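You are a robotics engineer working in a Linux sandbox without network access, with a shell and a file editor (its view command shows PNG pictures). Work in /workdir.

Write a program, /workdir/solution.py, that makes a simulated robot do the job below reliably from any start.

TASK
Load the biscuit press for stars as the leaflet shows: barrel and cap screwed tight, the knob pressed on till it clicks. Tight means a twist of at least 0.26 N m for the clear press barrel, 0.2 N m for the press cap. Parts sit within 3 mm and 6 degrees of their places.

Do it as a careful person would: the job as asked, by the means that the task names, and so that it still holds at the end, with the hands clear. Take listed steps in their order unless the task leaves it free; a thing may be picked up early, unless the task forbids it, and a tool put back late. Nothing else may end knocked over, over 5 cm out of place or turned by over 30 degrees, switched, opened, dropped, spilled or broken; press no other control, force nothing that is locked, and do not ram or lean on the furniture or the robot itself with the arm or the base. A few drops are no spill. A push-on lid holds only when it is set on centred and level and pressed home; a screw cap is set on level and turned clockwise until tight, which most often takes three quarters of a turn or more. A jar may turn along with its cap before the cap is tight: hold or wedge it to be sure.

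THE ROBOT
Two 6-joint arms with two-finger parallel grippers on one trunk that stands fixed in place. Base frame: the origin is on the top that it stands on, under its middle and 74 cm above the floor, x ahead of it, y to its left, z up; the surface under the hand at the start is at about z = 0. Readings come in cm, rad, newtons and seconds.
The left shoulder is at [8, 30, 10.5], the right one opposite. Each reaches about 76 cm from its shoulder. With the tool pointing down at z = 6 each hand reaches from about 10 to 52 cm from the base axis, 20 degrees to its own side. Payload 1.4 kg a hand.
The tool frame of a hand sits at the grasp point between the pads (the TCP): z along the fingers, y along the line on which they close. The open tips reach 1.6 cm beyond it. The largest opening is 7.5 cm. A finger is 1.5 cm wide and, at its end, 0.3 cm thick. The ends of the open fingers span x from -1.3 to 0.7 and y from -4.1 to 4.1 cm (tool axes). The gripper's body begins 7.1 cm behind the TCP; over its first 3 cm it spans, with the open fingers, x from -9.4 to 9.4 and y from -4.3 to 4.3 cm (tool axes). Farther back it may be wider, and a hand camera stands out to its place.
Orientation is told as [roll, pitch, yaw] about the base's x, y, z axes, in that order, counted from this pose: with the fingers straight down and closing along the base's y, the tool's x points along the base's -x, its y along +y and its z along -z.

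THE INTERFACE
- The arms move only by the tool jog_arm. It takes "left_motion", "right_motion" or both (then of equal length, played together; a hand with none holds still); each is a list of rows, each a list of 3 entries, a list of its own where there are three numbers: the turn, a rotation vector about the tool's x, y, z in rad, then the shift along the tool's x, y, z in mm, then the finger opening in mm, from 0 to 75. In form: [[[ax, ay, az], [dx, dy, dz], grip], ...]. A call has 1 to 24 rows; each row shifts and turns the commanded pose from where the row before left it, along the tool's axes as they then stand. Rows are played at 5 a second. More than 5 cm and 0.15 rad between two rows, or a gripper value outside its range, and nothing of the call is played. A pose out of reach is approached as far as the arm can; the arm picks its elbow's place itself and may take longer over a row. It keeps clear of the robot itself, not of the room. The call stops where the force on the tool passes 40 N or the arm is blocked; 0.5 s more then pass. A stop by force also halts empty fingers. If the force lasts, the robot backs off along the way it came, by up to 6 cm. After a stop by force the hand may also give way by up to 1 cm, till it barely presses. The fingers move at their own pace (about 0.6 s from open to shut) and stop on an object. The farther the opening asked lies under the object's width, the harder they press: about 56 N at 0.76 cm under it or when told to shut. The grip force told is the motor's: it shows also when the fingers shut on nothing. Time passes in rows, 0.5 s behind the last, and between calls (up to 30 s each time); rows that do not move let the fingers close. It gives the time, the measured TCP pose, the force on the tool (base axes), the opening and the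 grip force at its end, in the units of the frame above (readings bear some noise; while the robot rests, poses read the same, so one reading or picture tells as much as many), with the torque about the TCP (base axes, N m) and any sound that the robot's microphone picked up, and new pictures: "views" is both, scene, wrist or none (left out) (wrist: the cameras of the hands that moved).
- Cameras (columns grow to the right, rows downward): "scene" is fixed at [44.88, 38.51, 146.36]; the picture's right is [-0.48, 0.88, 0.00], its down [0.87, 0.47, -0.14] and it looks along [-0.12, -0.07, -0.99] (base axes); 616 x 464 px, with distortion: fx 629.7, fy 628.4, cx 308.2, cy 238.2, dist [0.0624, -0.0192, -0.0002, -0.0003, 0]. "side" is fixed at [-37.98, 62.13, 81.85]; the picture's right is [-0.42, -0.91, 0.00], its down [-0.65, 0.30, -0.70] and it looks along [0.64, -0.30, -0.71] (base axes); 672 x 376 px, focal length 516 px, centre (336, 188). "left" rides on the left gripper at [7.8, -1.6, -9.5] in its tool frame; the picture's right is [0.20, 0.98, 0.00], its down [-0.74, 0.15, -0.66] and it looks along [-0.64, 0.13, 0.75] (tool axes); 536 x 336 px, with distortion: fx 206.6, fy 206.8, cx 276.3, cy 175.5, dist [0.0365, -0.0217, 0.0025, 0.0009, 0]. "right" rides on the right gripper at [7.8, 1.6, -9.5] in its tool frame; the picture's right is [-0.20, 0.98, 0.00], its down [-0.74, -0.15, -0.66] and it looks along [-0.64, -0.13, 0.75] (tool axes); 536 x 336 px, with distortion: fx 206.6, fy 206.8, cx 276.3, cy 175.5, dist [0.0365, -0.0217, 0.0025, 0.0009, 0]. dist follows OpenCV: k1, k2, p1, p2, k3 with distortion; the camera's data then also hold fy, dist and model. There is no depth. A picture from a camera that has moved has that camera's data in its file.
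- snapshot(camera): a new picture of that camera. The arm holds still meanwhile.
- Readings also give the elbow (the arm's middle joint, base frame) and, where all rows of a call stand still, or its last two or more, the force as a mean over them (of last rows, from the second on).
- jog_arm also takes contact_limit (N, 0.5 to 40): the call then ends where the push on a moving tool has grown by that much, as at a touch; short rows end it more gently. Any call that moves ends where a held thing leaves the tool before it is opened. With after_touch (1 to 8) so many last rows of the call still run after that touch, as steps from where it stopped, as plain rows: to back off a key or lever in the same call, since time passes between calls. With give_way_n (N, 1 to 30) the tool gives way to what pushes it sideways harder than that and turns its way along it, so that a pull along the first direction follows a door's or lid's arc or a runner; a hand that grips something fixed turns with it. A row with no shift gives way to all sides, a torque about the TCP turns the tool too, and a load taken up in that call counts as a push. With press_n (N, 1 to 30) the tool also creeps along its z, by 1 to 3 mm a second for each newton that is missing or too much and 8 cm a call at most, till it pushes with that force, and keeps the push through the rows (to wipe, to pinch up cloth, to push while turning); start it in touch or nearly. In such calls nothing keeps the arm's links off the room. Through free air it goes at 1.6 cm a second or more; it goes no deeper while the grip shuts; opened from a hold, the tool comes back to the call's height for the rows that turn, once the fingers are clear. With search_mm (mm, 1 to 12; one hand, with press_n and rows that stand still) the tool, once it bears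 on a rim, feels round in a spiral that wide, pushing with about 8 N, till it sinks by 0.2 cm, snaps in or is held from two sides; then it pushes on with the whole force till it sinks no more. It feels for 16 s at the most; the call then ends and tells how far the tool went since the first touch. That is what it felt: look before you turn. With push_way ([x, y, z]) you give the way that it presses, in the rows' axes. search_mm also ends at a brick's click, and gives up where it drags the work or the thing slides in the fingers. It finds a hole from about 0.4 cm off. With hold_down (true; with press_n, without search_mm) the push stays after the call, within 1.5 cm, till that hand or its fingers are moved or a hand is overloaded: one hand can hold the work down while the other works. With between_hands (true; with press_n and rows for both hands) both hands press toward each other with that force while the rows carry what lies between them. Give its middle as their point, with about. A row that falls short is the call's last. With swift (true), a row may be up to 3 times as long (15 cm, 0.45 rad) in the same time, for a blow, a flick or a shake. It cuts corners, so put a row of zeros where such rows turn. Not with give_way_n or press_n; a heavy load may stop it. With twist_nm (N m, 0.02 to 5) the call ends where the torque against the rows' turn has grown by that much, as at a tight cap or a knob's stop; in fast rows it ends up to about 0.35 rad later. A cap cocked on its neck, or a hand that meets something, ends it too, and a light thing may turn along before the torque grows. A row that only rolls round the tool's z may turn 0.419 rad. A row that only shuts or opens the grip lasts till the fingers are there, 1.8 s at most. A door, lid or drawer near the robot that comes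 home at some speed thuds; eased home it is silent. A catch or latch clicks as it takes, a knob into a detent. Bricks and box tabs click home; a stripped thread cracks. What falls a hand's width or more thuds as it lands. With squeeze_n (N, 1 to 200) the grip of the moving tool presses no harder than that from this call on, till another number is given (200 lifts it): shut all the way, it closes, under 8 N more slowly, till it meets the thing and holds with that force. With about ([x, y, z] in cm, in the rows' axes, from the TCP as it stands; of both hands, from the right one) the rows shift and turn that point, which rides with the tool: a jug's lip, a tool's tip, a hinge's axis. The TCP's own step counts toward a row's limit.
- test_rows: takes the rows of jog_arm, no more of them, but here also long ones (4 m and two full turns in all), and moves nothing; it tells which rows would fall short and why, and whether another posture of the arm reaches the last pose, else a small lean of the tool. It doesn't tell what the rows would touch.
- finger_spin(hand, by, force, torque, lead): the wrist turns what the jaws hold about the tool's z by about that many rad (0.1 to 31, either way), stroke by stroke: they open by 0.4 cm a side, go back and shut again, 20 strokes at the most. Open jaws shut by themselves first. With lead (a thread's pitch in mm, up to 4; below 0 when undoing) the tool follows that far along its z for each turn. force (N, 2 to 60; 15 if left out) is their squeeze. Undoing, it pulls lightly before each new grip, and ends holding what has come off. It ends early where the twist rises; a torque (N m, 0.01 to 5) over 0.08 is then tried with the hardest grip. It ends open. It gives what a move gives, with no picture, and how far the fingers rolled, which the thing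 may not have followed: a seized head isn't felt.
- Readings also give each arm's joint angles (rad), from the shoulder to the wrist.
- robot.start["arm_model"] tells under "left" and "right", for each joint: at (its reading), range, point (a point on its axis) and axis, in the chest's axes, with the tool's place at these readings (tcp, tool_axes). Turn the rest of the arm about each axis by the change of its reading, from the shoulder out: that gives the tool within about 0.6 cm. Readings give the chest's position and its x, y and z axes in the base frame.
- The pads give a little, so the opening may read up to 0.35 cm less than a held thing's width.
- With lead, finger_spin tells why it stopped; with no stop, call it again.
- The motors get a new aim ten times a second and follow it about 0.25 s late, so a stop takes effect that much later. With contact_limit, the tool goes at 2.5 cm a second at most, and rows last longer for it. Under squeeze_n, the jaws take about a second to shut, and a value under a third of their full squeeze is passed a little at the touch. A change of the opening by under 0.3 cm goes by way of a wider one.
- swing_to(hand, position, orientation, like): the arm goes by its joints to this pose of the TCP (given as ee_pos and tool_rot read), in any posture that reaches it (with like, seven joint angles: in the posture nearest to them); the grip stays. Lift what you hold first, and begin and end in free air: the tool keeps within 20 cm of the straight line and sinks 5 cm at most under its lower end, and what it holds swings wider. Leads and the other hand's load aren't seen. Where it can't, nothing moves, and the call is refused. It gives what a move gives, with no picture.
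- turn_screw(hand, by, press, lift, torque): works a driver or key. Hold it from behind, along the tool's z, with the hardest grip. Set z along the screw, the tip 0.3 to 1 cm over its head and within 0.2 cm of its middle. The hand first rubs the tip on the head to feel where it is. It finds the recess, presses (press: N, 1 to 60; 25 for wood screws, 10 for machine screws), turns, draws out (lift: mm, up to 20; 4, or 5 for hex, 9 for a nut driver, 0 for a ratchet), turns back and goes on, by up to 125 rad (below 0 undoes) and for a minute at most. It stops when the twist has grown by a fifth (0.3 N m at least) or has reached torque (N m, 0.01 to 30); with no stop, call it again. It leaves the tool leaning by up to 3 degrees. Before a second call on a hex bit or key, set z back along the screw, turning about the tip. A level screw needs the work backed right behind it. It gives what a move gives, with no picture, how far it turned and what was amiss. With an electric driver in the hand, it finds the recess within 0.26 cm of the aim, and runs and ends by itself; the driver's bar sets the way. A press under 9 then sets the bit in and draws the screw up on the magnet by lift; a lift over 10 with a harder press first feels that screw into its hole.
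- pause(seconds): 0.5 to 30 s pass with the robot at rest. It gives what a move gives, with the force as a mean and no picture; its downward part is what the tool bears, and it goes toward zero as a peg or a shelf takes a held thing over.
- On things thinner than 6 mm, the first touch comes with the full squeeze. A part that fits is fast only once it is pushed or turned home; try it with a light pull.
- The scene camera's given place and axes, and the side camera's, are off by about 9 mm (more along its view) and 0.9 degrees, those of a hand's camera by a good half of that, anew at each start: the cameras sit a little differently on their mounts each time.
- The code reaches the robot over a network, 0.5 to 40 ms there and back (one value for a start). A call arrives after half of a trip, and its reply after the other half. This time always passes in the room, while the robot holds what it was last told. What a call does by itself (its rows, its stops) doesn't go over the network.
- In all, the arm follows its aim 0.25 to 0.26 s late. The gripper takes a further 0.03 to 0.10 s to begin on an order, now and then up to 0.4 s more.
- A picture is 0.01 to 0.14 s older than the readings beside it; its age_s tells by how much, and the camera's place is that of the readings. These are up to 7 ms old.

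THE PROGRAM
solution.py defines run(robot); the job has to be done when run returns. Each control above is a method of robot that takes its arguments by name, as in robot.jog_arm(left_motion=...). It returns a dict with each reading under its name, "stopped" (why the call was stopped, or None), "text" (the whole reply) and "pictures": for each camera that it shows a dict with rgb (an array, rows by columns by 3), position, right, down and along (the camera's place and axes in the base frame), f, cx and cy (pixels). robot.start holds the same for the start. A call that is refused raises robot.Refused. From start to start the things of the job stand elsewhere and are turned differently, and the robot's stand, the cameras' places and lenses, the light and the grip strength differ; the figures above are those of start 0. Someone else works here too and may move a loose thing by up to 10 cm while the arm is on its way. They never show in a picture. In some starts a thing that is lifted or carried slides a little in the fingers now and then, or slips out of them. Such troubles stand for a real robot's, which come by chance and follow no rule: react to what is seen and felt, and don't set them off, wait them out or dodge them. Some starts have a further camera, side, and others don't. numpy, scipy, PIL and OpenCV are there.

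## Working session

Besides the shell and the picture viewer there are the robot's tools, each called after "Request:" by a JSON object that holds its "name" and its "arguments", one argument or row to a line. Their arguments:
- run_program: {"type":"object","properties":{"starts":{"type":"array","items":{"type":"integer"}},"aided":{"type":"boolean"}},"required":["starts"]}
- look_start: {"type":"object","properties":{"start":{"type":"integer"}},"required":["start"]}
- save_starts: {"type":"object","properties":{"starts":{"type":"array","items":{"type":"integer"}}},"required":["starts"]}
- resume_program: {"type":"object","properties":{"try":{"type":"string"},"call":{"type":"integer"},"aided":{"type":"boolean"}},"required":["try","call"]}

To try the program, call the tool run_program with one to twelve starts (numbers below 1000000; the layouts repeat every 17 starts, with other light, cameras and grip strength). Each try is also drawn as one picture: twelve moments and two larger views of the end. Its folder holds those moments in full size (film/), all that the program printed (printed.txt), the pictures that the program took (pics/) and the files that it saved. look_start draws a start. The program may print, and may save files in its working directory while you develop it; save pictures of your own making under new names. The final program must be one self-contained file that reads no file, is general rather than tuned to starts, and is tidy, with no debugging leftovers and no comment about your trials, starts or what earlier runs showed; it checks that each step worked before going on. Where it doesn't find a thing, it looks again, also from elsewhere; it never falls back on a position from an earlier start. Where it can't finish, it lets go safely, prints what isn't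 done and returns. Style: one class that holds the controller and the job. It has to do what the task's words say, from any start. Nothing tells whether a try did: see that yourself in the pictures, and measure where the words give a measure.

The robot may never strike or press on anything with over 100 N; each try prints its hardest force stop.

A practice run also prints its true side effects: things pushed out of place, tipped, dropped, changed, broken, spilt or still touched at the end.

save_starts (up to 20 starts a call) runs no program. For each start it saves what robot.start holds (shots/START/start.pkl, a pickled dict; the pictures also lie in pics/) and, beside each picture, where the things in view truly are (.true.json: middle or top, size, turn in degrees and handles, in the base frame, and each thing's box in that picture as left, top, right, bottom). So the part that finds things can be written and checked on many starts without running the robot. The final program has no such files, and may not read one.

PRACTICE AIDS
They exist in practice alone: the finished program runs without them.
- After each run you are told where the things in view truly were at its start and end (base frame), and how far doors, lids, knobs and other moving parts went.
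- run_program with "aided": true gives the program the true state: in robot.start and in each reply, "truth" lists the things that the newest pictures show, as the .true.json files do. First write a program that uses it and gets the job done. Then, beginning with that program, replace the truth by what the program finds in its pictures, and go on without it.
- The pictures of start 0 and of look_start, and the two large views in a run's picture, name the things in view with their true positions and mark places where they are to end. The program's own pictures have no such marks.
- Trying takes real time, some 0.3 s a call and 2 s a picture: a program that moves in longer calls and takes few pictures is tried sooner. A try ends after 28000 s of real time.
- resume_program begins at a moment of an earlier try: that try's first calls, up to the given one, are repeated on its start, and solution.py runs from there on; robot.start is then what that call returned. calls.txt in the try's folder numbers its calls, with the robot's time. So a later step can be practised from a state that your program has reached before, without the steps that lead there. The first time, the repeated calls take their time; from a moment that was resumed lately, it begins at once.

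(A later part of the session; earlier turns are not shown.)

```bash
cd /workdir && cat src/c_motion.py
```

```text
    # ------------------------------------------------------------------ moving

    def read(self, reply):
        joints = np.array(reply[self.side + '_joint angles'])[JOINTS]
        self.drift(joints - self.joints)
        self.joints, self.reply = joints, reply
        self.width = min(reply[self.side + '_grip_width'], 7.5)

    def strain(self, joints):
        """How far the joints' aim has to lie beyond them for the pads to push straight down."""
        pivots, axes = self.skeleton(joints)
        return np.cross(axes, apply(self.tool(joints), PAD[None]) - pivots) @ -Z * self.push / STIFFNESS

    def rows(self, path, pace):
        """The rows that lead through some joint angles with the joints' friction allowed for, and their last aim."""
        path = np.vstack([self.joints, np.reshape(path, (-1, 6))])
        lag, aims = np.clip(self.aim - self.bias - self.joints, -FRICTION, FRICTION), [self.aim]
        for before, joints in zip(path, path[1:]):
            lag = np.clip(lag + 8 * (joints - before), -FRICTION, FRICTION)
            aim = joints + lag + self.bias + self.strain(joints)
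            aims.append(np.clip(aim, self.limits[:, 0] + 0.004, self.limits[:, 1] - 0.004))
        dense = np.linspace(aims[:-1], aims[1:], 20, endpoint=False, axis=1).reshape(-1, 6)
        dense = np.vstack([dense, aims[-1]])
        poses = self.reading(dense)
        steps = change(poses[:-1], poses[1:])
        progress = np.r_[0, np.cumsum(np.maximum(norm(steps[:, :3]) / pace, norm(steps[:, 3:]) / 0.135) + 1e-9)]
        marks = np.linspace(0, progress[-1], int(progress[-1]) + 2)
        poses = self.reading(np.stack([np.interp(marks, progress, column) for column in dense.T], 1))
        steps = change(np.eye(4), inverse(poses[:-1]) @ poses[1:])
        return [[step[3:].tolist(), (step[:3] * 10).tolist(), 10 * self.opening] for step in steps], aims[-1]

    def play(self, path=(), pace=3.5, look=False, **options):
        """Move through some joint angles, or only the fingers. Returns why the arm did not get there, if it didn't."""
        still = [[[0, 0, 0], [0, 0, 0], 10 * self.opening]]
        rows, aim = self.rows(path, pace) if len(path) else (still, self.aim)
        rows, sag = rows + still * look, self.aim - self.joints
        for first in range(0, len(rows), 24):
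            views = {'views': 'wrist'} if look and first + 24 >= len(rows) else {}
            self.read(self.robot.jog_arm(**{self.side + '_motion': rows[first:first + 24]}, **views, **options))
            heard = str(self.reply.get('heard'))
            self.clicked |= self.busy is self.parts['knob'] and ('snap' in heard or 'click' in heard)
            trouble = self.reply['stopped'] or ('out of reach' if 'out of reach' in self.reply['text'] else None)
            if trouble:
                break
        self.aim = aim
        if trouble:
            self.aim, self.bias = self.joints + sag * (not self.reply['stopped']), np.zeros(6)
        if self.held and self.width < self.held.width - 0.5:
            part, self.held = self.held, None
            self.assume(part, pose(self.middle(part) * [1, 1, 0]), 0.1 * STANDING)
            part.lost = True
            raise RuntimeError(f'the {part.name} slipped out of the fingers')
        if look:
            self.look(None if trouble else self.reply)
        return trouble

    def look(self, reply=None):
        """Take in a picture of the hand camera."""
        reply = reply or self.robot.snapshot(camera=self.side)
        view = self.develop(reply['pictures'][self.side])
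        if self.held:
            self.doubt(self.held, [0.02, 0.005, 0.02, 0.1 * DEG, 0.3 * DEG, 0.1 * DEG])
        bearing = max(norm(np.array(self.reply[self.side + '_ft_force'])) - 4, 0)     # a push bends the arm
        self.covariance[PLAY, PLAY] += np.eye(6) * (0.1 * DEG * bearing) ** 2
        self.track(view, [part.name for part in self.known()] + ['fingers'] * self.surveying)
        self.view = view

    def fingers(self, opening, **options):
        self.opening = float(np.clip(opening, 0, 7.5))
        return self.play(**options)

    def reach(self, goal, about=None):
        """Joint angles for poses of the tool, tilted outward about a point as far as the joints' ends demand."""
        about = goal[..., :3, 3] if about is None else about
        across = unit(np.cross(goal[..., :3, 3] - self.base, Z))
        tilts = np.r_[0:8:1, 8:20:2, 20:50:4].reshape(-1, *[1] * across.ndim) * DEG
        joints, room = self.solve(pose(about, turn(across * tilts)) @ pose(-about) @ goal)
        first = (room > 0.015).argmax(0)
        return np.take_along_axis(joints, first[None, ..., None], 0)[0], room.max(0) > 0.015

    def glide(self, goal, pace=1.0, **options):
        """Move the tool straight to a pose."""
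        start = self.tool()
        way = change(start, goal)
        steps = way * np.linspace(0, 1, 2 + int(max(norm(way[:3]) / 0.8, norm(way[3:]) / 0.1)))[1:, None]
        path, possible = self.reach(pose(start[:3, 3] + steps[:, :3], turn(steps[:, 3:]) @ start[:3, :3]))
        if not possible.all():
            raise RuntimeError('a place is out of reach')
        return self.play(path, pace, **options)

    def trim(self, point, place):
        """The turns of the base, the shoulder and the wrist's pitch that take a point of the tool to a place."""
        at, (pivots, axes), turns = apply(self.tool(), point[None])[0], self.skeleton(self.joints), np.zeros(6)
        turns[[0, 1, 3]] = np.linalg.solve(np.cross(axes, at - pivots)[[0, 1, 3]].T, place - at)
        return turns

    def shift(self, turns, **options):
        """Turn the joints a little, making up for what a load keeps them short of their aim."""
        excess = self.aim - self.bias - self.joints
        self.bias = self.bias + excess - np.clip(excess, -FRICTION, FRICTION)
        return self.play([self.joints + turns], **options)

    def settle(self, point, place, fine=0.0017, height=True):
        """Creep till a point of the tool is at a place, or would get there by the shoulder alone.

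        Every joint that moves adds its own stick and slip, so only those move that have to."""
        for count in range(7):
            turns = self.trim(point, place)
            turns *= np.abs(turns) > [fine, 3 * fine if height else np.inf, 0, fine, 0, 0]
            if not turns.any() or norm(apply(self.tool(), point[None])[0] - place) < 45 * fine:
                break
            self.shift(0.85 * turns)
        return count == 0

    # ------------------------------------------------------------------ keeping clear

    def spheres(self, joints, opening, load=None):
        """Spheres that cover the fingers, the hand, a load (points in the tool's frame) and the arm."""
        finger = FINGER_SPHERES + [0, opening / 2, 0, 0]
        load = np.zeros((0, 3)) if load is None else load
        hand = np.vstack([finger, finger * [1, -1, 1, 1], np.c_[load, np.full(len(load), 0.05)], HAND_SPHERES])
        points, axes = self.skeleton(joints)
        points[..., 2, 2] -= np.interp(joints[..., 2], *ELBOW_DROP)
        arm = [points[..., j, :] + share * (points[..., j + 1, :] - points[..., j, :])
               for j, shares in ((1, (0.4, 0.6, 0.8)), (2, (0, 0.2, 0.4, 0.6, 0.8)), (3, (0, 1))) for share in shares]
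        arm = np.stack(arm + [points[..., 4, :] + 3.5 * axes[..., 4, :]], -2)
        centres = np.concatenate([apply(self.tool(joints), hand[:, :3]), arm], -2)
        return centres, np.r_[hand[:, 3], [3.8] * arm.shape[-2]]

    @staticmethod
    def to_drum(points, radius, low, high):
        """Distance from points to an upright cylinder on the z axis."""
        out = np.maximum(np.hypot(points[..., 0], points[..., 1]) - radius, 0)
        return np.hypot(out, np.maximum(np.maximum(low - points[..., 2], points[..., 2] - high), 0))

    def to_part(self, part, points, placed=None):
        points = apply(inverse(self.where(part) if placed is None else placed), points)
        return np.min([self.to_drum(points, *drum) for drum in part.drums], 0)

    def to_room(self, points):
        """Distance from points to the trunk, the space behind it, the leaflet and the disc rest."""
        def to_box(frame, low, high):
            local = apply(inverse(frame), points)
            return norm(np.maximum(np.maximum(low - local, local - high), 0))

        gaps = [self.to_drum(points, 6, 0, 9), self.to_drum(points, 3, 0, 150),
                to_box(np.eye(4), np.array([-99, -99, 0]), np.array([-14.5, 12, 11.5])),
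                to_box(np.eye(4), np.array([-99, -99, 0]), np.array([-19, 13, 18]))]
        if self.leaflet is not None:
            gaps.append(to_box(self.leaflet, np.array([-22, -30, -1]), np.array([22, 0.6, 33])))
        if self.rest is not None:
            gaps += [to_box(self.rest, np.array([-14.5, -3, 0]), np.array([14.5, 3, 0.7])),
                     to_box(self.rest, np.array([-14.5, -1.2, 0]), np.array([14.5, 1.2, REST]))]
        return np.min(gaps, 0)

    def to_arm(self, joints, points):
        """How far points are outside the space that the robot keeps free round the upper arm and its base."""
        shoulder, elbow = np.moveaxis(self.skeleton(joints)[0][..., None, 1:3, :], -2, 0)
        upper, points = unit(elbow - shoulder), points - shoulder
        along = np.clip((points * upper).sum(-1), 0, 26)[..., None]
        plate = norm(np.maximum(np.abs(points + shoulder - self.base) - [0.4, 7.6, 4.1], 0))
        return np.minimum(norm(points - along * upper) - 5.2, plate - 4.4)

    def leeway(self, joints):
        """About how far the hand is from where the robot would refuse to go."""
        return (self.to_arm(joints, apply(self.reading(joints), OPEN_HAND[:, :3])) - OPEN_HAND[:, 3]).min(-1)

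    def clearance(self, joints, opening=None, load=None, skip=(), straddled=None):
        """The least gap between the arm with its load and everything else, at each set of joint angles."""
        centres, radii = self.spheres(joints, self.opening if opening is None else opening, load)
        fingers, loaded = 2 * len(FINGER_SPHERES), 2 * len(FINGER_SPHERES) + (0 if load is None else len(load))
        floor = np.where(np.arange(len(radii)) < loaded, -3 if straddled else 0, 0.8)
        gaps = np.minimum(self.to_room(centres), centres[..., 2] - floor)
        gaps[..., :loaded] = np.minimum(gaps[..., :loaded], self.to_arm(joints, centres[..., :loaded, :]) + 1.5)
        for part in self.known():
            if self.root(part) is not self.held and part.name not in skip:
                first = fingers if straddled and self.root(part) is self.root(straddled) else 0
                gaps[..., first:] = np.minimum(gaps[..., first:], self.to_part(part, centres[..., first:, :]))
        return np.minimum((gaps - radii).min(-1), 4)

    def hull(self, part):
        """Points that cover a part and all that is mounted on it."""
        return np.vstack([apply(self.where(member), revolve(radius, z, np.arange(8) * np.pi / 4))
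                          for member in self.members(part) for radius, low, high in member.drums
                          for z in np.linspace(low, high, 1 + int((high - low + 1.5) / 2))])

    def load(self):
        return apply(inverse(self.tool()), self.hull(self.held)) if self.held else None

    def grasped(self):
        """The held part's pose in the tool's frame."""
        return inverse(self.tool()) @ self.where(self.held)

    def column(self, joints, rise=None):
        """Joint angles that raise the tool straight from a pose as far as it can go, and their heights."""
        start = self.tool(joints)
        rise = rise or max(1.5, 32.5 - start[2, 3])
        rises = np.linspace(0, rise, 2 + int(rise / 1.5))
        path, possible = self.reach(pose(rises[:, None] * Z) @ start)
        path[0], possible[0] = joints, True
        count = np.cumprod(possible).sum()
        return path[:count], start[2, 3] + rises[:count]

    def rise(self, height, look=True):
        self.play(self.column(self.joints, max(height, 0.5))[0][1:], 1.5, look)

    def route(self, goal, straddled=None):
        """A clear path to some joint angles, if there is one: up, across and down, no higher than need be."""
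        load = self.load()
        (up, up_heights), (down, down_heights) = self.column(self.joints), self.column(goal)
        gaps = [self.clearance(path, load=load, straddled=straddled) for path in (up, down)]
        gaps = [np.minimum.accumulate(np.where(gap > min(gap[0] - 0.15, 1.2), 4, gap)) for gap in gaps]
        best, widest = None, 0.3
        for height in np.arange(3, 34, 3):
            i, j = (max(np.searchsorted(heights, height) - 1, 0) for heights in (up_heights, down_heights))
            for shares, posture in DETOURS[:1 if height < 31 else None]:
                ends = up[i] + np.outer([0, *shares, 1], down[j] - up[i])
                ends[1:-1, 1:5] = posture
                count = 4 + int(np.abs(np.diff(ends, axis=0)).max() / 0.05)
                across = np.linspace(ends[:-1], ends[1:], count, axis=1).reshape(-1, 6)
                gap = min(0.7 * self.clearance(across, load=load).min(), self.leeway(across).min() + 0.3,
                          gaps[0][i], gaps[1][j])
                if gap > widest:
                    best, widest = np.vstack([up[1:i + 1], across[1:], down[:j][::-1]]), gap
                if gap > 1.8:
                    return best
        return best

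    def travel(self, goal, look=True, straddled=None):
        """Go to some joint angles by a clear path."""
        self.bias = np.zeros(6)
        if self.held is not self.parts['foot']:     # only the press is heavy enough to keep the arm off its aim
            self.aim = self.joints + np.clip(self.aim - self.joints, -FRICTION, FRICTION)
        path = self.route(goal, straddled)
        if path is None:
            raise RuntimeError('no clear way for the arm')
        trouble = self.play(path, 3 if self.held else 4.5, look)
        if trouble and np.abs(self.joints - goal).max() > 0.08:
            raise RuntimeError(f'the arm was held up ({trouble})')
```

```bash
cd /workdir && sed -n 1,300p src/d_skills.py
```

```text
    # ------------------------------------------------------------------ looking for things

    def viewpoint(self, radius, bearing, tilt, roll):
        """Poses of the tool on the table: distance and bearing from the arm's base, outward tilt and roll (degrees)."""
        bearing, tilt, roll = (turn(np.multiply.outer(angle, axis * DEG))
                               for angle, axis in ((bearing, Z), (tilt, -Y), (roll, Z)))
        return pose(self.base, bearing) @ pose(np.multiply.outer(radius, X), tilt @ DOWN @ roll)

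    def survey(self):
        """Look at the whole table from above everything on it, and find the parts, the leaflet and the rest."""
        self.look(self.robot.start)
        views = [self.view]
        self.glide(pose(Z * 3.5) @ self.tool(), pace=2)
        for radius, bearing, tilt, roll in SURVEY:
            goal = pose(Z * 16.3) @ self.viewpoint(radius, bearing, tilt, roll)
            self.play(np.linspace(self.joints, self.reach(goal)[0], 3)[1:], 4.5, look=True)
            views.append(self.view)
        self.surveying = False
        # The plainest parts come first, as each find makes the arm's pose surer for the next.
        for name in ('clover disc', 'ribbon disc', 'ring', 'star disc', 'foot', 'cap', 'dough', 'knob', 'barrel',
                     'sleeve', 'plunger'):
            self.believe(self.parts[name], self.search(self.parts[name], views, upright=True), SURE)
            if name == 'foot':
                self.find_leaflet(views)
        for names in (('star disc', 'ring'), GRIPS):
            for name in names:
                if self.parts[name].rest is None:
                    self.locate(self.parts[name], views)
            self.find_rest()

    def believe(self, part, find, least):
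        self.note(f'find {part.name} {find.score:.2f} {getattr(find, "place", "")}')
        if find.score > least:
            self.state, self.covariance, part.rest, part.parent = find.belief
            part.lost = False
        return find.score > least

    def inspect(self, spot, floor):
        """Two views of a spot from different sides, with the hand and its load above a height."""
        spot, load, free = spot * [1, 1, 0] + 2 * Z, self.load(), np.uint8(self.view.free)
        radius, swing, tilt, roll = np.mgrid[14:52:6, -45:46:15, 7:40:8, -90:91:30].reshape(4, -1)
        goals = self.viewpoint(radius, np.arctan2(*(spot - self.base)[1::-1]) / DEG + swing, tilt, roll)
        goals[:, 2, 3] = floor - apply(goals, TIPS if load is None else np.vstack([TIPS, load]))[..., 2].min(1)
        if self.held:
            cv2.fillConvexPoly(free, cv2.convexHull(np.int32(self.project(apply(inverse(self.mount), load)))), 0)
        seen = apply(inverse(goals @ self.mount), spot[None])[:, 0]
        margin = sample(cv2.distanceTransform(free, cv2.DIST_L2, 3), self.project(seen))[:, 0]
        field = margin * seen[:, 2] / self.focal[0]
        joints, merit = self.rate(goals, 0.5, load=load)
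        merit = np.where(field > 3, merit + 0.3 * np.minimum(field, 12) - 0.15 * norm(seen), -np.inf)
        ways, views = unit((goals @ self.mount)[:, :3, 3] - spot), []
        for _ in range(6):
            if len(views) < 2 and (index := self.best(joints, merit)):
                if self.route(joints[index]) is not None:
                    self.travel(joints[index])
                    views.append(self.view)
                merit = merit - 3 * np.exp(-(norm(ways - ways[index]) / 0.4) ** 2)
        return views

    def locate(self, part, views=()):
        """Find a part in some views, or else in new ones from place after place, near its last one first."""
        last = self.base + 30 * X if part.rest is None else self.middle(part)
        floor = 2 + max([12] + [SEATS.get(member.name, 0) + member.height
                                for member in self.members(part) if member is not part])
        spots = self.base + revolve(np.array([[20], [36], [54]]), 0, np.arange(-130, 30, 30) * DEG).reshape(-1, 3)
        spots = [spot for spot in spots[np.argsort(norm(spots - last))] if spot[1] > -2]
        for spot in [None] * bool(views) + [last] + spots:
            views = views if spot is None else self.inspect(spot, floor)
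            find = self.search(part, views, *(() if spot is None else (spot, 25)))
            if self.believe(part, find, SURE if find.upright else np.inf):
                return views
            if find.score > SEEN:
                views = self.inspect(find.place, floor)
                if self.believe(part, self.search(part, views, find.place, 5), (SEEN + SURE) / 2):
                    return views
        raise LookupError(f'the {part.name} is nowhere to be seen')

    def expect(self, part, in_view=False):
        """Make sure that the last picture shows a part, or one that it moves with, where it is thought to be."""
        part = self.root(part)
        for second in (False, True):
            scores = [self.view.shown[member.name] for member in self.members(part) if member.name in self.view.shown]
            if max(scores, default=0 if in_view else 1) > SEEN:
                return
            self.note(f'NOT SEEN {part.name} {self.view.shown}')
            if not second:
                self.doubt(part, 2 * self.jump(part))
                self.look()
        raise RuntimeError(f'the {part.name} is not where it was')

    # ------------------------------------------------------------------ picking and putting down

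    def handle(self, part):
        """Height, width, squeeze and tilts for gripping a part. The press is gripped by what is screwed on last."""
        for other in self.members(part)[::-1]:
            if other is not part and other.turns > 1:
                height, width, squeeze, tilts = GRIPS[other.name]
                return SEATS[other.name] + height, width, squeeze, tilts + (30, 36)
        return GRIPS[part.name]

    def mounted(self):
        return [part.name for part in self.members(self.parts['foot'])]

    @staticmethod
    def grips(heights, tilts):
        """Poses of the tool in a part's frame, heading along its x."""
        axes = turn(-Y * np.reshape(tilts, (-1, 1)) * DEG) @ DOWN
        return pose(Z * np.reshape(heights, (-1, 1, 1)), axes).reshape(-1, 4, 4) @ pose(-PAD)

    def leanings(self, part):
        """Poses in which to let a part go to stand at the origin: upright, or leaning so little that it falls back."""
        edge, height = part.drums[0][0] * X, max(SEATS.get(other.name, 0) * (other is not part) + other.height
                                                 for other in self.members(part))
        leans = np.array([[0], [0.3], [0.55]]) * np.arctan2(edge[0], height / 2)
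        return pose(edge, turn(leans * Y)) @ pose(-edge)

    def rate(self, goals, rise, least=-1.2, **clearance):
        """Joint angles for poses of the tool, and their merit if it comes down by `rise` with the `least` leeway."""
        joints, room = self.solve(goals)
        merit, usable = np.full(room.shape, -np.inf), room > 0.03
        if usable.any():
            low = joints[usable]
            high, high_room = self.solve(pose(Z * rise) @ goals[usable], low)
            way = np.stack([low, (low + high) / 2, high])
            gap, leeway = self.clearance(way, **clearance).min(0), self.leeway(way).min(0)
            posture = 0.5 * np.abs(low[:, 5]) + 1.5 * np.abs(low[:, 4] - np.pi / 2) + 4 * np.maximum(0.9 - low[:, 2], 0)
            spare = np.minimum(np.minimum(room[usable], high_room), 0.1)
            roomy = 2 * np.sqrt(np.clip(gap, 0, 3)) + 3 * np.minimum(leeway - 1.3, 0) + 8 * spare
            merit[usable] = np.where((gap > 0.2) & (leeway > least) & (spare > 0), roomy - posture, -np.inf)
        return joints, merit

    def best(self, joints, merit):
        """The index of the best joint angles that the robot itself also finds possible."""
        for margin in (0.4, 0):
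            for flat in np.argsort(-merit, axis=None)[:20]:
                index = np.unravel_index(flat, merit.shape)
                if np.isfinite(merit[index]) and self.allowed(joints[index], margin):
                    return index
        return None

    def allowed(self, joints, margin):
        """Whether the robot would come straight down to some joint angles, and go on by a margin towards its base."""
        up, down = self.column(self.joints)[0][-1], self.column(joints)[0]
        poses = self.reading(np.vstack([self.aim, np.linspace(up, down[-1], 5), down[:10][::-1], joints]))
        poses[-1, :3, 3] += margin * unit(self.base - poses[-1, :3, 3])
        steps = change(np.eye(4), inverse(poses[:-1]) @ poses[1:])
        reply = self.robot.test_rows(left_motion=[[step[3:].tolist(), (step[:3] * 10).tolist(), 10 * self.opening]
                                                  for step in steps])
        self.tested(reply['text'])
        return str(len(steps)) not in str(reply.get('left hand would fall short', '')).split('(')[0]

    def wide(self, part):
        return min(self.handle(part)[1] + 2.8, 7.5)

    def plan_pick(self, part, grips, place=None, least=-1.2):
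        """The best way to take a part and to leave it at a place: the turn about its axis, and the grip.

        It is to stand there, unless it is upside down: then it can only be turned as far as onto its side."""
        placed = self.where(part)
        spins = pose(axes=turn((np.arctan2(placed[2, 1], placed[2, 0]) + HEADINGS)[:, None] * Z))
        goals = placed @ spins[:, None] @ grips
        joints, merit = self.rate(goals, 1.5, least, opening=self.wide(part), straddled=part)
        drop = np.abs(goals[..., 2, 1]) * self.wide(part) / 2      # of the lower fingertip
        merit = np.where(drop < np.clip(goals[..., 2, 3] - 2, 0.35, 1), merit - drop, -np.inf)
        merit = merit - 1.7 * np.abs(np.arccos(-grips[:, 2, 2]) - np.arccos(-grips[0, 2, 2]))
        for axes in part.tried:
            merit = merit - 1.5 * (norm(goals[..., :3, :3] - axes).max(-1) < 0.15)
        usable = np.isfinite(merit).any(0)
        if place is not None and usable.any():
            ends = pose(place, turn(HEADINGS[::2, None, None, None] * Z))
            if place[2] < 1:
                ends = ends @ (self.lying(part) if placed[2, 2] < -0.6 else self.leanings(part))[:, None]
            skip = [part.name] + self.mounted() * int(place[2] > 1 or part.name == 'foot')
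            there = self.rate(ends @ grips[usable], 2.5, opening=self.wide(part), skip=skip, straddled=part)[1].max(0)
            merit[:, usable] += (there - np.arange(len(there))[:, None]).max(0)
        index = self.best(joints, merit)
        return index and (spins[index[0]], grips[index[1]])

    def reach_for(self, part, spin, grip):
        """Bring the open fingers round a part, watching it on the way."""
        def goal(rise=0.0):
            tool = self.where(part) @ spin @ grip
            return pose(Z * (rise + max(0, 0.05 - apply(tool, TIPS)[:, 2].min()))) @ tool

        over, planned = self.hull(self.root(part))[:, 2].max() - apply(goal(), TIPS)[:, 2].min(), self.middle(part)
        self.opening = self.wide(part)
        self.doubt(self.root(part), 0.6 * self.jump(self.root(part)))
        self.travel(self.reach(goal(over + 2))[0])
        self.expect(part)
        if norm(self.middle(part) - planned) > 2:
            raise RuntimeError(f'the {part.name} has been moved')
        self.glide(goal(over + 0.4), look=True)
        self.expect(part)
        self.settle(PAD, apply(goal(over + 0.4), PAD[None])[0], fine=0.005)
        self.glide(goal(), look=True)
        self.expect(part, in_view=True)
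        self.settle(PAD, apply(goal(), PAD[None])[0], fine=0.0025 if part.height > 1 else 0.0012)
        if norm(apply(self.tool(), PAD[None]) - apply(goal(), PAD[None]))[0] > 0.6:
            raise RuntimeError(f'the fingers do not get round the {part.name}')

    def shut(self, part):
        self.fingers(0, squeeze_n=self.handle(part)[2])
        widths = [GRIPS[body.name][1] for body in self.members(part) if body is part or body.turns]
        if all(abs(self.width - width) > 0.35 for width in widths):
            raise RuntimeError(f'the fingers did not get hold of the {part.name}')

    def shut_on(self, part, spin, grip):
        """Close the fingers. The pads centre the part between them, and leave it where it is otherwise."""
        before = inverse(self.tool()) @ self.where(part) @ spin
        self.shut(part)
        local = inverse(grip)
        shift = (apply(before, grip[None, :3, 3]) - apply(local, grip[None, :3, 3]))[0] * [1, 0, 1]
        self.assume(part, pose(shift) @ local, [0.12, 0.04, 0.1, 1 * DEG, 3 * DEG, 0.5 * DEG], 'hand', PAD)
        self.held, part.width = part, self.width

    def pick(self, part, spin, grip):
        part.tried.append((self.where(part) @ spin @ grip)[:3, :3])
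        self.reach_for(part, spin, grip)
        self.shut_on(part, spin, grip)
        part.tried.clear()
        self.rise(2.5)
        self.expect(part)
        self.note('picked')

    def take(self, part, place):
        """Get hold of a part so that it can be brought upright to a place, setting it down on the way if need be."""
        if self.held and (self.held is not part or self.station(place, straddled=part) is None):
            self.set_down()
        height, _, _, tilts = self.handle(part)
        heights = height * np.array([1, 0.75, 0.55, 0.33] if height > 5 else [1])
        for _ in range(6):
            if self.held:
                return
            outward = unit(self.middle(part) - self.base + Z)
            if part.name in ('dough', 'sleeve') and self.where(part)[:3, 2] @ outward < 0:
                part.rest = part.rest @ pose(Z * part.height, turn(X * np.pi))      # either end will do for the top
            inverted = self.where(part)[2, 2] < -0.6
            grips = self.grips(*(0.7 * height, range(120, 145, 5)) if inverted else (heights[:2], range(0, 85, 5)))
            if plan := self.plan_pick(part, self.grips(height, tilts), place, 0.7):
                self.pick(part, *plan)
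            elif plan := self.plan_pick(part, grips, self.free_places(part, -np.inf)[0]):
                self.pick(part, *plan)
                if place[2] > 1 or inverted:
                    self.set_down(-np.inf)
            elif plan := self.plan_pick(part, self.grips(heights, [*range(0, 120, 5), *range(-110, -65, 5)])):
                self.pick(part, *plan)
                self.set_down(-np.inf)
            elif not self.draw_out(part):
                break
        if not self.held:
            raise RuntimeError(f'no room to take the {part.name}')

    def draw_out(self, part):
        """Move a squat part out of a corner as it lies, gripping it like a ball. Returns whether there was room."""
        under, placed = pose(self.middle(part) * [1, 1, 0]), self.where(part)
        spins = inverse(placed) @ under @ pose(axes=turn(HEADINGS[:, None] * Z))
        grips = self.grips(self.middle(part)[2], range(-45, 46, 5))
        index = self.best(*self.rate(placed @ spins[:, None] @ grips, 1.5, opening=self.wide(part), straddled=part))
        if not index or not self.whole(part).squat:
            return False
        self.reach_for(part, spins[index[0]], grips[index[1]])
        self.fingers(0, squeeze_n=15)
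        if self.width < 0.8 * part.radius:
            raise RuntimeError(f'the fingers did not get hold of the {part.name}')
        self.assume(part, inverse(self.tool()) @ self.where(part), 0.1 * SLIDING, 'hand', PAD)
        self.held, part.width = part, self.width
        self.set_down(-np.inf, [inverse(under) @ placed])
        return True

    def bring(self, place, heading):
        """The tool's pose that sets the held part upright at a place."""
        return pose(place, turn(np.multiply.outer(heading, Z))) @ inverse(self.grasped())

    def loose(self):
        return min(self.width + 1.6, 7.5)

    def station(self, place, **clearance):
        """The best heading for setting the held part at a place."""
        goals = self.bring(place, HEADINGS)
        index = self.best(*self.rate(goals, 1.5, opening=self.loose(), skip=self.mounted(), **clearance))
        return index and HEADINGS[index[0]]

    def release(self, local, spread, parent=None):
        part, self.held = self.held, None
        self.assume(part, local, spread, parent, apply(local, Z[None] * part.height / 2)[0])
        self.fingers(self.loose())

    def set_down(self, slack=0.3, attitudes=None):
        """Put the held part on a free place: upright or as asked, or else lying so that the next grip stands it up."""
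        part = self.held
        places = self.free_places(part, slack)
        for leaning in attitudes or self.leanings(part):
            for place in places[:4]:
                ends = pose(place, turn(HEADINGS[:, None] * Z))
                goals = ends @ leaning @ inverse(self.grasped())
                if index := self.best(*self.rate(goals, 1.5, opening=self.loose(), straddled=part)):
                    return self.put(ends[index], ends[index] @ leaning)
        ends = pose(places[:, None, None], turn(HEADINGS[::2, None, None] * Z))
        lying, halves = self.lying(self.whole(part)), pose(axes=turn([0 * Z, np.pi * Z]))
```

```bash
cd /workdir && sed -n 300,584p src/d_skills.py
```

```text
        lying, halves = self.lying(self.whole(part)), pose(axes=turn([0 * Z, np.pi * Z]))
        goals = ends @ lying[0] @ self.grips(self.handle(part)[0], (55, 65))
        again = self.rate(goals, 1.5, opening=self.wide(part), straddled=part)[1]
        for leaning in lying:
            goals = ends @ leaning @ halves @ inverse(self.grasped())
            joints, merit = self.rate(goals, 1.5, opening=self.wide(part), load=self.load(), straddled=part)
            if index := self.best(joints, merit + np.maximum(again.max(-1, keepdims=True), -9)):
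                return self.put((ends @ lying[0] @ halves)[index], (ends @ leaning @ halves)[index])
        raise RuntimeError(f'no room to set the {part.name} down')

    def put(self, placed, leaning):
        """Let the held part go on the table in a leaning pose, from which it falls into its place."""
        def goal(rise):
            return pose(rise * Z) @ leaning @ inverse(self.grasped())

        part = self.held
        self.travel(self.reach(goal(2))[0])
        self.glide(goal(0.6), look=True)
        self.glide(goal(-0.25), pace=0.4)
        self.note('put')
        off = self.middle(part) - apply(leaning, Z[None] * part.height / 2)[0]
        self.release(pose(off * [1, 1, 0]) @ placed, 0.4 * STANDING)
        self.rise(self.hull(part)[:, 2].max() + 2 - self.tool()[2, 3])
        if leaning[2, 2] < 0.99 and self.whole(part).squat:
            self.locate(part, [self.view])
        else:
            self.expect(part)

    def free_places(self, part, slack):
        """Places in easy reach and far from all else, the best first: the part's own if it is nearly as good."""
        places = self.base + revolve(np.arange(21, 33)[:, None], 0, np.arange(-50, 16, 2) * DEG).reshape(-1, 3)
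        places = np.vstack([self.middle(part) * [1, 1, 0], places])
        loose = [other for other in self.known() if other.parent is None and other is not part]
        gaps = [self.to_room(places + Z * 0.5) + 1] + [self.to_part(other, places + Z * 0.5) for other in loose]
        # The elbow comes low on the way to a far part.
        ways = [self.middle(other) - self.base for other in loose if other.name in GRIPS]
        gaps += [np.abs(np.cross(places - self.base, unit(way))[:, 2]) - 5 for way in ways if norm(way) > 57]
        merit = (-np.exp(-(np.array(gaps) - 6) / 3).sum(0) - 0.01 * (norm(places - self.base) - 27) ** 2
                 - 0.5 * np.maximum(places[:, 1] - 32, 0))
        merit[0] += slack
        best = []
        for _ in range(20):
            best.append(places[merit.argmax()])
            merit[norm(places - best[-1]) < 3.5] = -np.inf
        return np.array(best)

    # ------------------------------------------------------------------ fitting one part to another

    def creep_over(self, place, point):
        """Creep till the shoulder alone would lower a point of the held part's axis to a place."""
        for count in range(4):
            if self.settle(apply(self.grasped(), Z[None] * point)[0], place(), height=False) and count:
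                break
            self.look()
        self.note('lined')

    def lower(self, place, point):
        turns = self.trim(apply(self.grasped(), Z[None] * point)[0], place)
        self.shift(turns * [0, 1, 0, 0, 0, 0], pace=0.25)

    def hover(self, target, heading, level):
        """Hold the part level a little above the pose in which its lower end is at a level over the target's top."""
        self.glide(self.bring(self.top(target) + (level + 1.1) * Z, heading), look=True)
        self.expect(target, in_view=True)
        self.expect(self.held, in_view=True)
        joints = self.reach(self.bring(self.top(target) + level * Z, heading))[0]
        lever = norm(self.top(target)[:2] - self.base[:2]) - 2
        self.shift(joints - self.joints - [0, 0.45 / lever, 0, 0, 0, 0], pace=1)

    def approach(self, part, target):
        """Fetch a part to just beyond the target's top, where the camera sees them both. Returns its heading."""
        self.take(part, self.top(target))
        heading, planned = self.station(self.top(target)), self.top(target)
        if heading is None:
            raise RuntimeError(f'no room to fit the {part.name}')
        self.doubt(self.parts['foot'], 0.2 * STANDING)
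        self.travel(self.reach(self.bring(planned + revolve(3, 2.5, heading), heading))[0])
        self.note('aside')
        self.expect(target)
        self.expect(part)
        if norm(self.top(target) - planned) > 2:
            raise RuntimeError('the press has been moved')
        return heading

    def depth(self, target):
        """How far the held part's lower end is under the target's top."""
        return self.top(target)[2] - self.where(self.held)[2, 3]

    def hangs(self):
        """Lift the hand a little, and see whether the foot comes with it."""
        foot = self.parts['foot']
        standing, low = self.where(foot), self.tool()
        self.rise(2.5, look=False)
        views = [self.develop(self.robot.snapshot(camera='left')['pictures']['left'])]
        stays, follows = (self.suppose(foot, placed, [0.1, 0.1, 0.1, DEG, DEG, 0], views).score
                          for placed in (standing, self.tool() @ inverse(low) @ standing))
        self.note(f'stays {stays:.2f} follows {follows:.2f}')
        return follows >= stays

    def caught(self):
        """Whether the held barrel's thread has taken the foot, which is too shallow a fit to be told by its depth."""
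        low = self.tool()
        if not self.hangs():
            return False
        self.doubt(self.parts['foot'], 0.3 * STANDING)
        self.glide(pose(-0.3 * Z) @ low, pace=0.8, look=True)
        self.note('back')
        return True

    def insert(self, target, heading, inset, depth):
        """Mate the held part with the target's top, or else feel round it. They meet once it is down by `inset`."""
        distances, quarters = np.array([[0, 0, 0.15, 0.15, 0.15, 0.15], [0, 0, 0, 2, 1, 3]])
        for off in revolve(distances, 0, heading + quarters * np.pi / 2):
            self.hover(target, heading, -inset)
            self.creep_over(lambda: self.top(target) + off, inset)
            self.lower(self.top(target) + off - 0.3 * Z, inset)
            self.glide(self.bring(self.top(target) + off - (inset + depth + 0.5) * Z, heading), pace=0.4, look=True)
            self.note(f'down {self.depth(target):.2f}')
            if self.caught() if self.held.name == 'barrel' else self.depth(target) > inset + depth - 0.1:
                return
        raise RuntimeError(f'the {self.held.name} does not fit on the {target.name}')

    def leave(self):
        """Let the held part go to its seat, and draw back."""
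        part, foot = self.held, self.parts['foot']
        self.release(pose(Z * SEATS[part.name]), [0.1, 0.1, 0.15, 2 * DEG, 2 * DEG, 0], 'foot')
        self.doubt(foot, 0.2 * STANDING)
        self.rise(max(self.hull(foot)[:, 2].max() + 2.5 - self.tool()[2, 3], 3))
        self.note('left', part.name)

    def seated(self, part):
        """Whether the last picture shows a part level in its seat."""
        local = inverse(self.where(self.parts['foot'])) @ self.where(part)
        return (self.view.shown.get(part.name, 0) > SURE and local[2, 2] > np.cos(6 * DEG)
                and abs(local[2, 3] - SEATS[part.name]) < 0.3)

    def above_tips(self):
        """How far the held part's lower end is over the fingertips."""
        return self.where(self.held)[2, 3] - apply(self.tool(), TIPS)[:, 2].min()

    def grip_in_place(self, part):
        """Bring the fingers round a part that is on the press already."""
        height, _, _, tilts = GRIPS[part.name]
        plan = self.plan_pick(part, self.grips(height, tilts))
        if not plan:
            raise RuntimeError(f'no room to grip the {part.name}')
        self.reach_for(part, *plan)
        return plan

    def bear(self, push):
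        """Push straight down with so many newtons."""
        self.push, self.bias = push, np.zeros(6)
        self.play([self.joints], pace=0.8)

    # ------------------------------------------------------------------ screwing

    def arc(self, centre, angle):
        """Joint angles that turn the tool about the upright through a point, as far as it can, and how far that is."""
        angles = np.linspace(0, angle, 2 + int(abs(angle) / 0.1))
        goals = pose(centre, turn(angles[:, None] * Z)) @ pose(-centre) @ self.tool()
        path, room = self.solve(goals, self.joints)
        gap = self.clearance(path, skip=self.mounted())
        count = np.cumprod((room > np.clip(room[0] - 0.002, 0, 0.06)) & (gap > min(gap[0] - 0.01, 1)))[1:].sum()
        return path[1:count + 1], abs(angles[count])

    def heading(self):
        return np.arctan2(-self.tool()[1, 0], -self.tool()[0, 0])

    def regrip(self, part):
        """Open the fingers, turn back anticlockwise and grip the part again."""
        height, _, _, tilts = GRIPS[part.name]
        self.fingers(7.5, look=True)
        self.play(self.arc(self.middle(part), 4.2)[0], look=True)
        self.expect(part)
        goal = pose(self.where(part)[:3, 3], turn(Z * self.heading())) @ self.grips(height, tilts[0])[0]
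        self.glide(goal)
        self.settle(PAD, apply(goal, PAD[None])[0], fine=0.003)
        self.shut(part)

    def screw(self, part, turns):
        """Turn the gripped part clockwise, pressing on it so that the foot stays put."""
        for _ in range(14):
            path, angle = self.arc(apply(self.tool(), PAD[None])[0], -min(2 * np.pi * turns, 4.2))
            self.bear(12)
            self.play(path)
            self.note(f'turned {angle:.1f}')
            self.bear(0)
            turns, part.turns = turns - angle / (2 * np.pi), part.turns + angle / (2 * np.pi)
            self.doubt(self.parts['foot'], 0.4 * STANDING)
            level = SEATS[part.name] + PITCH * max(TURNS - part.turns, 0)
            self.assume(part, pose(Z * level), [0.03, 0.03, 0.1, 0, 0, 0], 'foot')
            if turns < 0.02:
                return
            self.regrip(part)
        raise RuntimeError(f'no room to turn the {part.name}')

    def twist(self):
        """The twist on the held press, as the mean of what the two arms feel."""
        placed, felt = self.where(self.held), []
        for side in ('left', 'right'):
            lever = (self.reply[side + '_ee_pos'] - placed[:3, 3]) / 100
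            torque = self.reply[side + '_wrist_torque'] + np.cross(lever, self.reply[side + '_ft_force'])
            felt.append(placed[:3, 2] @ torque)
        return (felt[0] - felt[1]) / 2

    def lift_press(self, part):
        """Lift the press by the gripped part, and see that the foot comes with it."""
        foot = self.parts['foot']
        self.look()
        standing, tilt = self.where(foot), np.arccos(-self.tool()[2, 2]) / DEG
        spin = pose(axes=standing[:3, :3].T @ turn(Z * self.heading()))
        self.shut_on(foot, spin, self.grips(self.handle(foot)[0], tilt)[0])
        if not self.hangs():
            self.assume(part, inverse(self.tool()) @ self.where(part), 0.3 * SLIDING, 'hand', PAD)
            self.assume(foot, standing, 0.3 * STANDING)
            self.held, part.width, part.turns = part, self.width, 0
            raise RuntimeError(f'the thread of the {part.name} has not taken')
        self.look()
        self.note('lifted', part.name)

    def tighten(self):
        """Twist the held press while the other hand holds its foot. Returns the twist that it has come to."""
        foot = self.parts['foot']
        self.travel(self.reach(nudge(np.array(MEETING)) @ pose(axes=turn(10 * DEG * Z)) @ inverse(self.grasped()))[0])
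        self.note('there')
        self.expect(foot)
        self.other.hold(self.where(foot))
        self.play()
        placed, start, zero, twists = self.where(foot), self.tool(), self.twist(), [0, 0]
        for angle in np.arange(0.04, 1.3, 0.04):
            goal = pose(placed[:3, 3], turn(-angle * placed[:3, 2])) @ pose(-placed[:3, 3]) @ start
            joints, room = self.solve(goal, self.joints)
            if room < 0.02 or self.play([joints]):
                break
            twists.append(self.twist() - zero)
            if np.mean(twists[-2:]) > TIGHT:
                break
        self.note(f'twists {np.round(twists[2:], 2)}')
        self.other.withdraw()
        self.doubt(foot, SLIDING)
        self.look()
        self.note('twisted')
        return np.mean(twists[-2:])

    def get_ready(self, leaflet):
        """For the right arm: rise with shut fingers, swerving towards the wall as far as the leaflet demands."""
        self.look(self.robot.start)
        self.fingers(1)
        edge = apply(leaflet, np.array([[-10, 0, 32.5], [10, 0, 32.5]]))[:, 1].min()
        for swerve in (np.clip((self.base[1] + 8 - edge) / 3.6, 0, 1), 0.5):
            if not any(self.play([joints * [swerve, 1, 1, 1, 1, 1]], 2, look=True) for joints in RISING):
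                self.play([WAITING], 4.5)
                self.fingers(7.5, look=True)
                self.surveying = False
                return
        raise RuntimeError('the right arm was held up')

    def hold(self, placed):
        """For the right arm: come over the leaflet and grip the foot, which is near a pose."""
        foot = self.parts['foot']
        self.assume(foot, placed, [0.4, 0.4, 0.4, DEG, DEG, DEG])
        self.assume(self.parts['barrel'], pose(Z * SEATS['barrel']), np.zeros(6), 'foot')
        towards = inverse(placed)[:3, :3] @ revolve(1, 0, 75 * DEG)
        grip = pose(axes=turn(Z * np.arctan2(towards[1], towards[0]))) @ self.grips(2.2, 80)[0]

        def goal(short):
            return self.solve(self.where(foot) @ grip @ pose(-short * Z), np.r_[1.15, WAITING[1:]])[0]

        self.retreat = [np.r_[goal(9)[0], WAITING[1:]], WAITING]
        self.play([self.retreat[0], goal(9)], 4.5, look=True)
        self.retreat.insert(0, self.joints)
        for short in (7, 4, 0):
            self.expect(foot, in_view=True)
            self.play([goal(short)], 1.5, look=short > 0)
        self.fingers(0, squeeze_n=60)
        self.note('holding')
        if abs(self.width - GRIPS['foot'][1]) > 0.35:
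            raise RuntimeError('the right hand did not get hold of the foot')

    def withdraw(self):
        """For the right arm: let go and return to where it waits."""
        if self.retreat:
            self.fingers(7.5)
            self.play(self.retreat, 3.5)
            self.retreat = []
```

```bash
cd /workdir && cat src/e_job.py
```

```text
    # ------------------------------------------------------------------ the steps of the leaflet

    def stand_foot(self, foot, slack=0.3):
        """See that the foot stands upright where there is room to work on it."""
        place = self.free_places(foot, slack)[0]
        if self.held is foot or norm(place - self.where(foot)[:3, 3]) > 0.5:
            self.take(foot, place)
            self.set_down(0)
        if self.where(foot)[2, 2] < 0.9:
            raise RuntimeError('the foot does not stand upright')

    def lay_in(self, part):
        """Drop a flat part into the foot, from as low as the fingertips allow."""
        foot = self.parts['foot']
        if part.parent == 'foot':
            self.flatten(part)
        else:
            heading = self.approach(part, foot)
            self.hover(foot, heading, self.above_tips() + 0.22)
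            level = self.above_tips() + 0.22
            self.creep_over(lambda: self.top(foot) + level * Z, 0)
            self.lower(self.top(foot) + level * Z, 0)
            self.settle(self.grasped()[:3, 3], self.top(foot) + level * Z, fine=0.0025, height=False)
            self.leave()
        if not self.seated(part):
            raise RuntimeError(f'the {part.name} does not lie flat in the foot')

    def flatten(self, part):
        """Push a flat part that has caught on the foot's rim inward, with the fingertips just above the rim."""
        foot = self.parts['foot']
        lean, grips = self.where(part)[:3, 2], self.grips(foot.height + 1.1, (0, 8, 16))
        across = np.arctan2(lean[1], lean[0]) + np.array([[-1], [1]]) * np.pi / 2
        spins = pose(axes=self.where(foot)[:3, :3].T @ turn(across * Z))
        index = self.best(*self.rate(self.where(foot) @ spins[:, None] @ grips, 1.5, opening=7.5, straddled=foot))
        if not index:
            raise RuntimeError(f'no room to push the {part.name} in')
        self.reach_for(foot, spins[index[0]], grips[index[1]])
        self.fingers(5.05)
        self.fingers(6.5)
        self.assume(part, pose(Z * SEATS[part.name]), [0.1, 0.1, 0.15, 2 * DEG, 2 * DEG, 0], 'foot')
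        self.rise(3)

    def screw_on(self, part):
        """Set a part on its thread, screw it down on the table and tighten it between the hands."""
        foot, rod = self.parts['foot'], self.parts['plunger']
        if part.parent == 'foot':
            self.grip_in_place(part)
            self.shut(part)
        else:
            heading = self.approach(part, rod if part.name == 'cap' else foot)
            if part.name == 'cap':
                self.insert(rod, heading, 1.4, 0.6)
                self.insert(self.parts['barrel'], heading, 0, 0.4)
            else:
                self.insert(foot, heading, 0, 0.2)
            self.held, part.turns = None, 0
            self.assume(part, pose(Z * (SEATS[part.name] + TURNS * PITCH)), [0.05, 0.05, 0.1, 0, 0, 0], 'foot')
        self.checkpoint(part.name + '_on')
        self.screw(part, max(TURNS + 0.15 - part.turns, 0.5))
        self.checkpoint(part.name + '_screwed')
        self.lift_press(part)
        twist = self.tighten()
        self.set_down()
        if twist <= TIGHT:
            raise RuntimeError(f'the {part.name} is not tight')
        print(f'The {part.name} is tight, by a twist of {twist:.2f} N m.')

    def slide_in(self, part):
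        """Lower a part into the barrel, or over the rod, as far as the fingers can follow it."""
        if part.parent == 'foot':
            return
        target = self.parts['plunger' if part.name == 'sleeve' else 'barrel']
        heading = self.approach(part, target)
        self.insert(target, heading, 0, 0.6)
        level = SEATS[part.name] + 0.1
        if part.name == 'dough':
            level = max(level, self.top(target)[2] + 0.4 + self.above_tips())
        self.glide(self.bring(self.top(target) * [1, 1, 0] + level * Z, heading), pace=0.6, look=True)
        self.note('in')
        if self.where(part)[2, 3] > level + 0.8:
            raise RuntimeError(f'the {part.name} is stuck')
        self.leave()
        if self.view.shown.get(part.name, 0) < SEEN:
            raise RuntimeError(f'the {part.name} is not seen in its seat')

    def press_on(self, knob):
        """Set the knob on the rod and push, harder and harder, till it clicks."""
        rod = self.parts['plunger']
        if knob.parent == 'foot':
            if self.clicked:
                return
            self.shut_on(knob, *self.grip_in_place(knob))
        else:
            self.insert(rod, self.approach(knob, rod), 0, 0.6)
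        for push in (8, 14, 20, 26, 32):
            if not self.clicked:
                self.bear(push)
        self.note(f'pushed {self.push} {self.clicked}')
        self.bear(0)
        self.leave()
        if not self.clicked:
            raise RuntimeError('the knob has not clicked')
        print('The knob has clicked.')
        self.expect(knob, in_view=True)

    # ------------------------------------------------------------------ the job

    def unfastened(self):
        """The parts on the press that neither a thread nor the knob holds yet."""
        members = self.members(self.parts['foot'])
        fast = [k for k, member in enumerate(members) if member.turns > 1 or member.name == 'knob' and self.clicked]
        return members[max(fast, default=0) + 1:]

    def get_clear(self):
        """Take the hands off the press, and raise the left one above everything."""
        foot = self.parts['foot']
        self.other.withdraw()
        if self.push:
            self.bear(0)
        if not self.held:
            self.fingers(max(self.opening, self.loose()))
        lowest = apply(self.tool(), self.load() if self.held else TIPS)[:, 2].min()
        close = norm((self.tool()[:3, 3] - self.middle(foot))[:2]) < 8 and self.held is not foot
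        self.rise(max(12, close * self.hull(foot)[:, 2].max()) + 1.5 - lowest)

    def recover(self, part):
        """After a mishap: find the press and the part in work anew, stand the press up and see what is still on it."""
        foot = self.parts['foot']
        self.get_clear()
        if self.held is not foot:
            views = self.locate(foot)
            if self.where(foot)[2, 2] < 0.9:
                for member in self.unfastened():
                    member.done = False
            if self.held and self.held.squat and part.mishaps > 1:      # it may be the wrong way up in the fingers
                self.set_down()
                views = [self.view]
            if part is not foot and part.parent is None:
                self.locate(part, views)
        self.stand_foot(foot, slack=1.2)
        for member in self.unfastened():
            if not member.done:
                self.locate(member)

    def pending(self):
        return [name for name in GRIPS if not self.parts[name].done]

    def assemble(self):
        """Carry out the first step that is not done till none is left, trying again after mishaps."""
        steps = {'foot': self.stand_foot, 'star disc': self.lay_in, 'ring': self.lay_in, 'barrel': self.screw_on,
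                 'dough': self.slide_in, 'plunger': self.slide_in, 'cap': self.screw_on, 'sleeve': self.slide_in,
                 'knob': self.press_on}
        upset = False
        while self.pending():
            try:
                if upset:
                    self.recover(self.busy)
                self.busy = part = self.parts[self.pending()[0]]
                self.checkpoint(part.name)
                steps[part.name](part)
                part.done, upset = True, False
            except (RuntimeError, self.robot.Refused) as trouble:
                self.note(f'FAILED {trouble}')
                self.busy.mishaps, upset = self.busy.mishaps + 1, True
                if self.busy.mishaps > 7:
                    raise
                print(f'Trying the {self.busy.name} again because {trouble}.')

    def stand_back(self):
        """Set down whatever is still held, and take the hands away."""
        self.push = 0
        self.other.withdraw()
        if self.held:
            self.set_down()
        self.fingers(7.5)
        self.rise(3, look=False)
        self.travel(PARKED, look=False)

    def work(self):
        try:
            self.survey()
            self.other.get_ready(self.leaflet)
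            self.assemble()
            print('The press is loaded for stars.')
        except (RuntimeError, LookupError, self.robot.Refused) as trouble:
            print(f'Stopped because {trouble}. Not done: {", ".join(self.pending())}.')
        for _ in range(3):
            try:
                return self.stand_back()
            except (RuntimeError, self.robot.Refused) as trouble:
                print(f'Could not stand back because {trouble}.')


def run(robot):
    BiscuitPress(robot).work()
```

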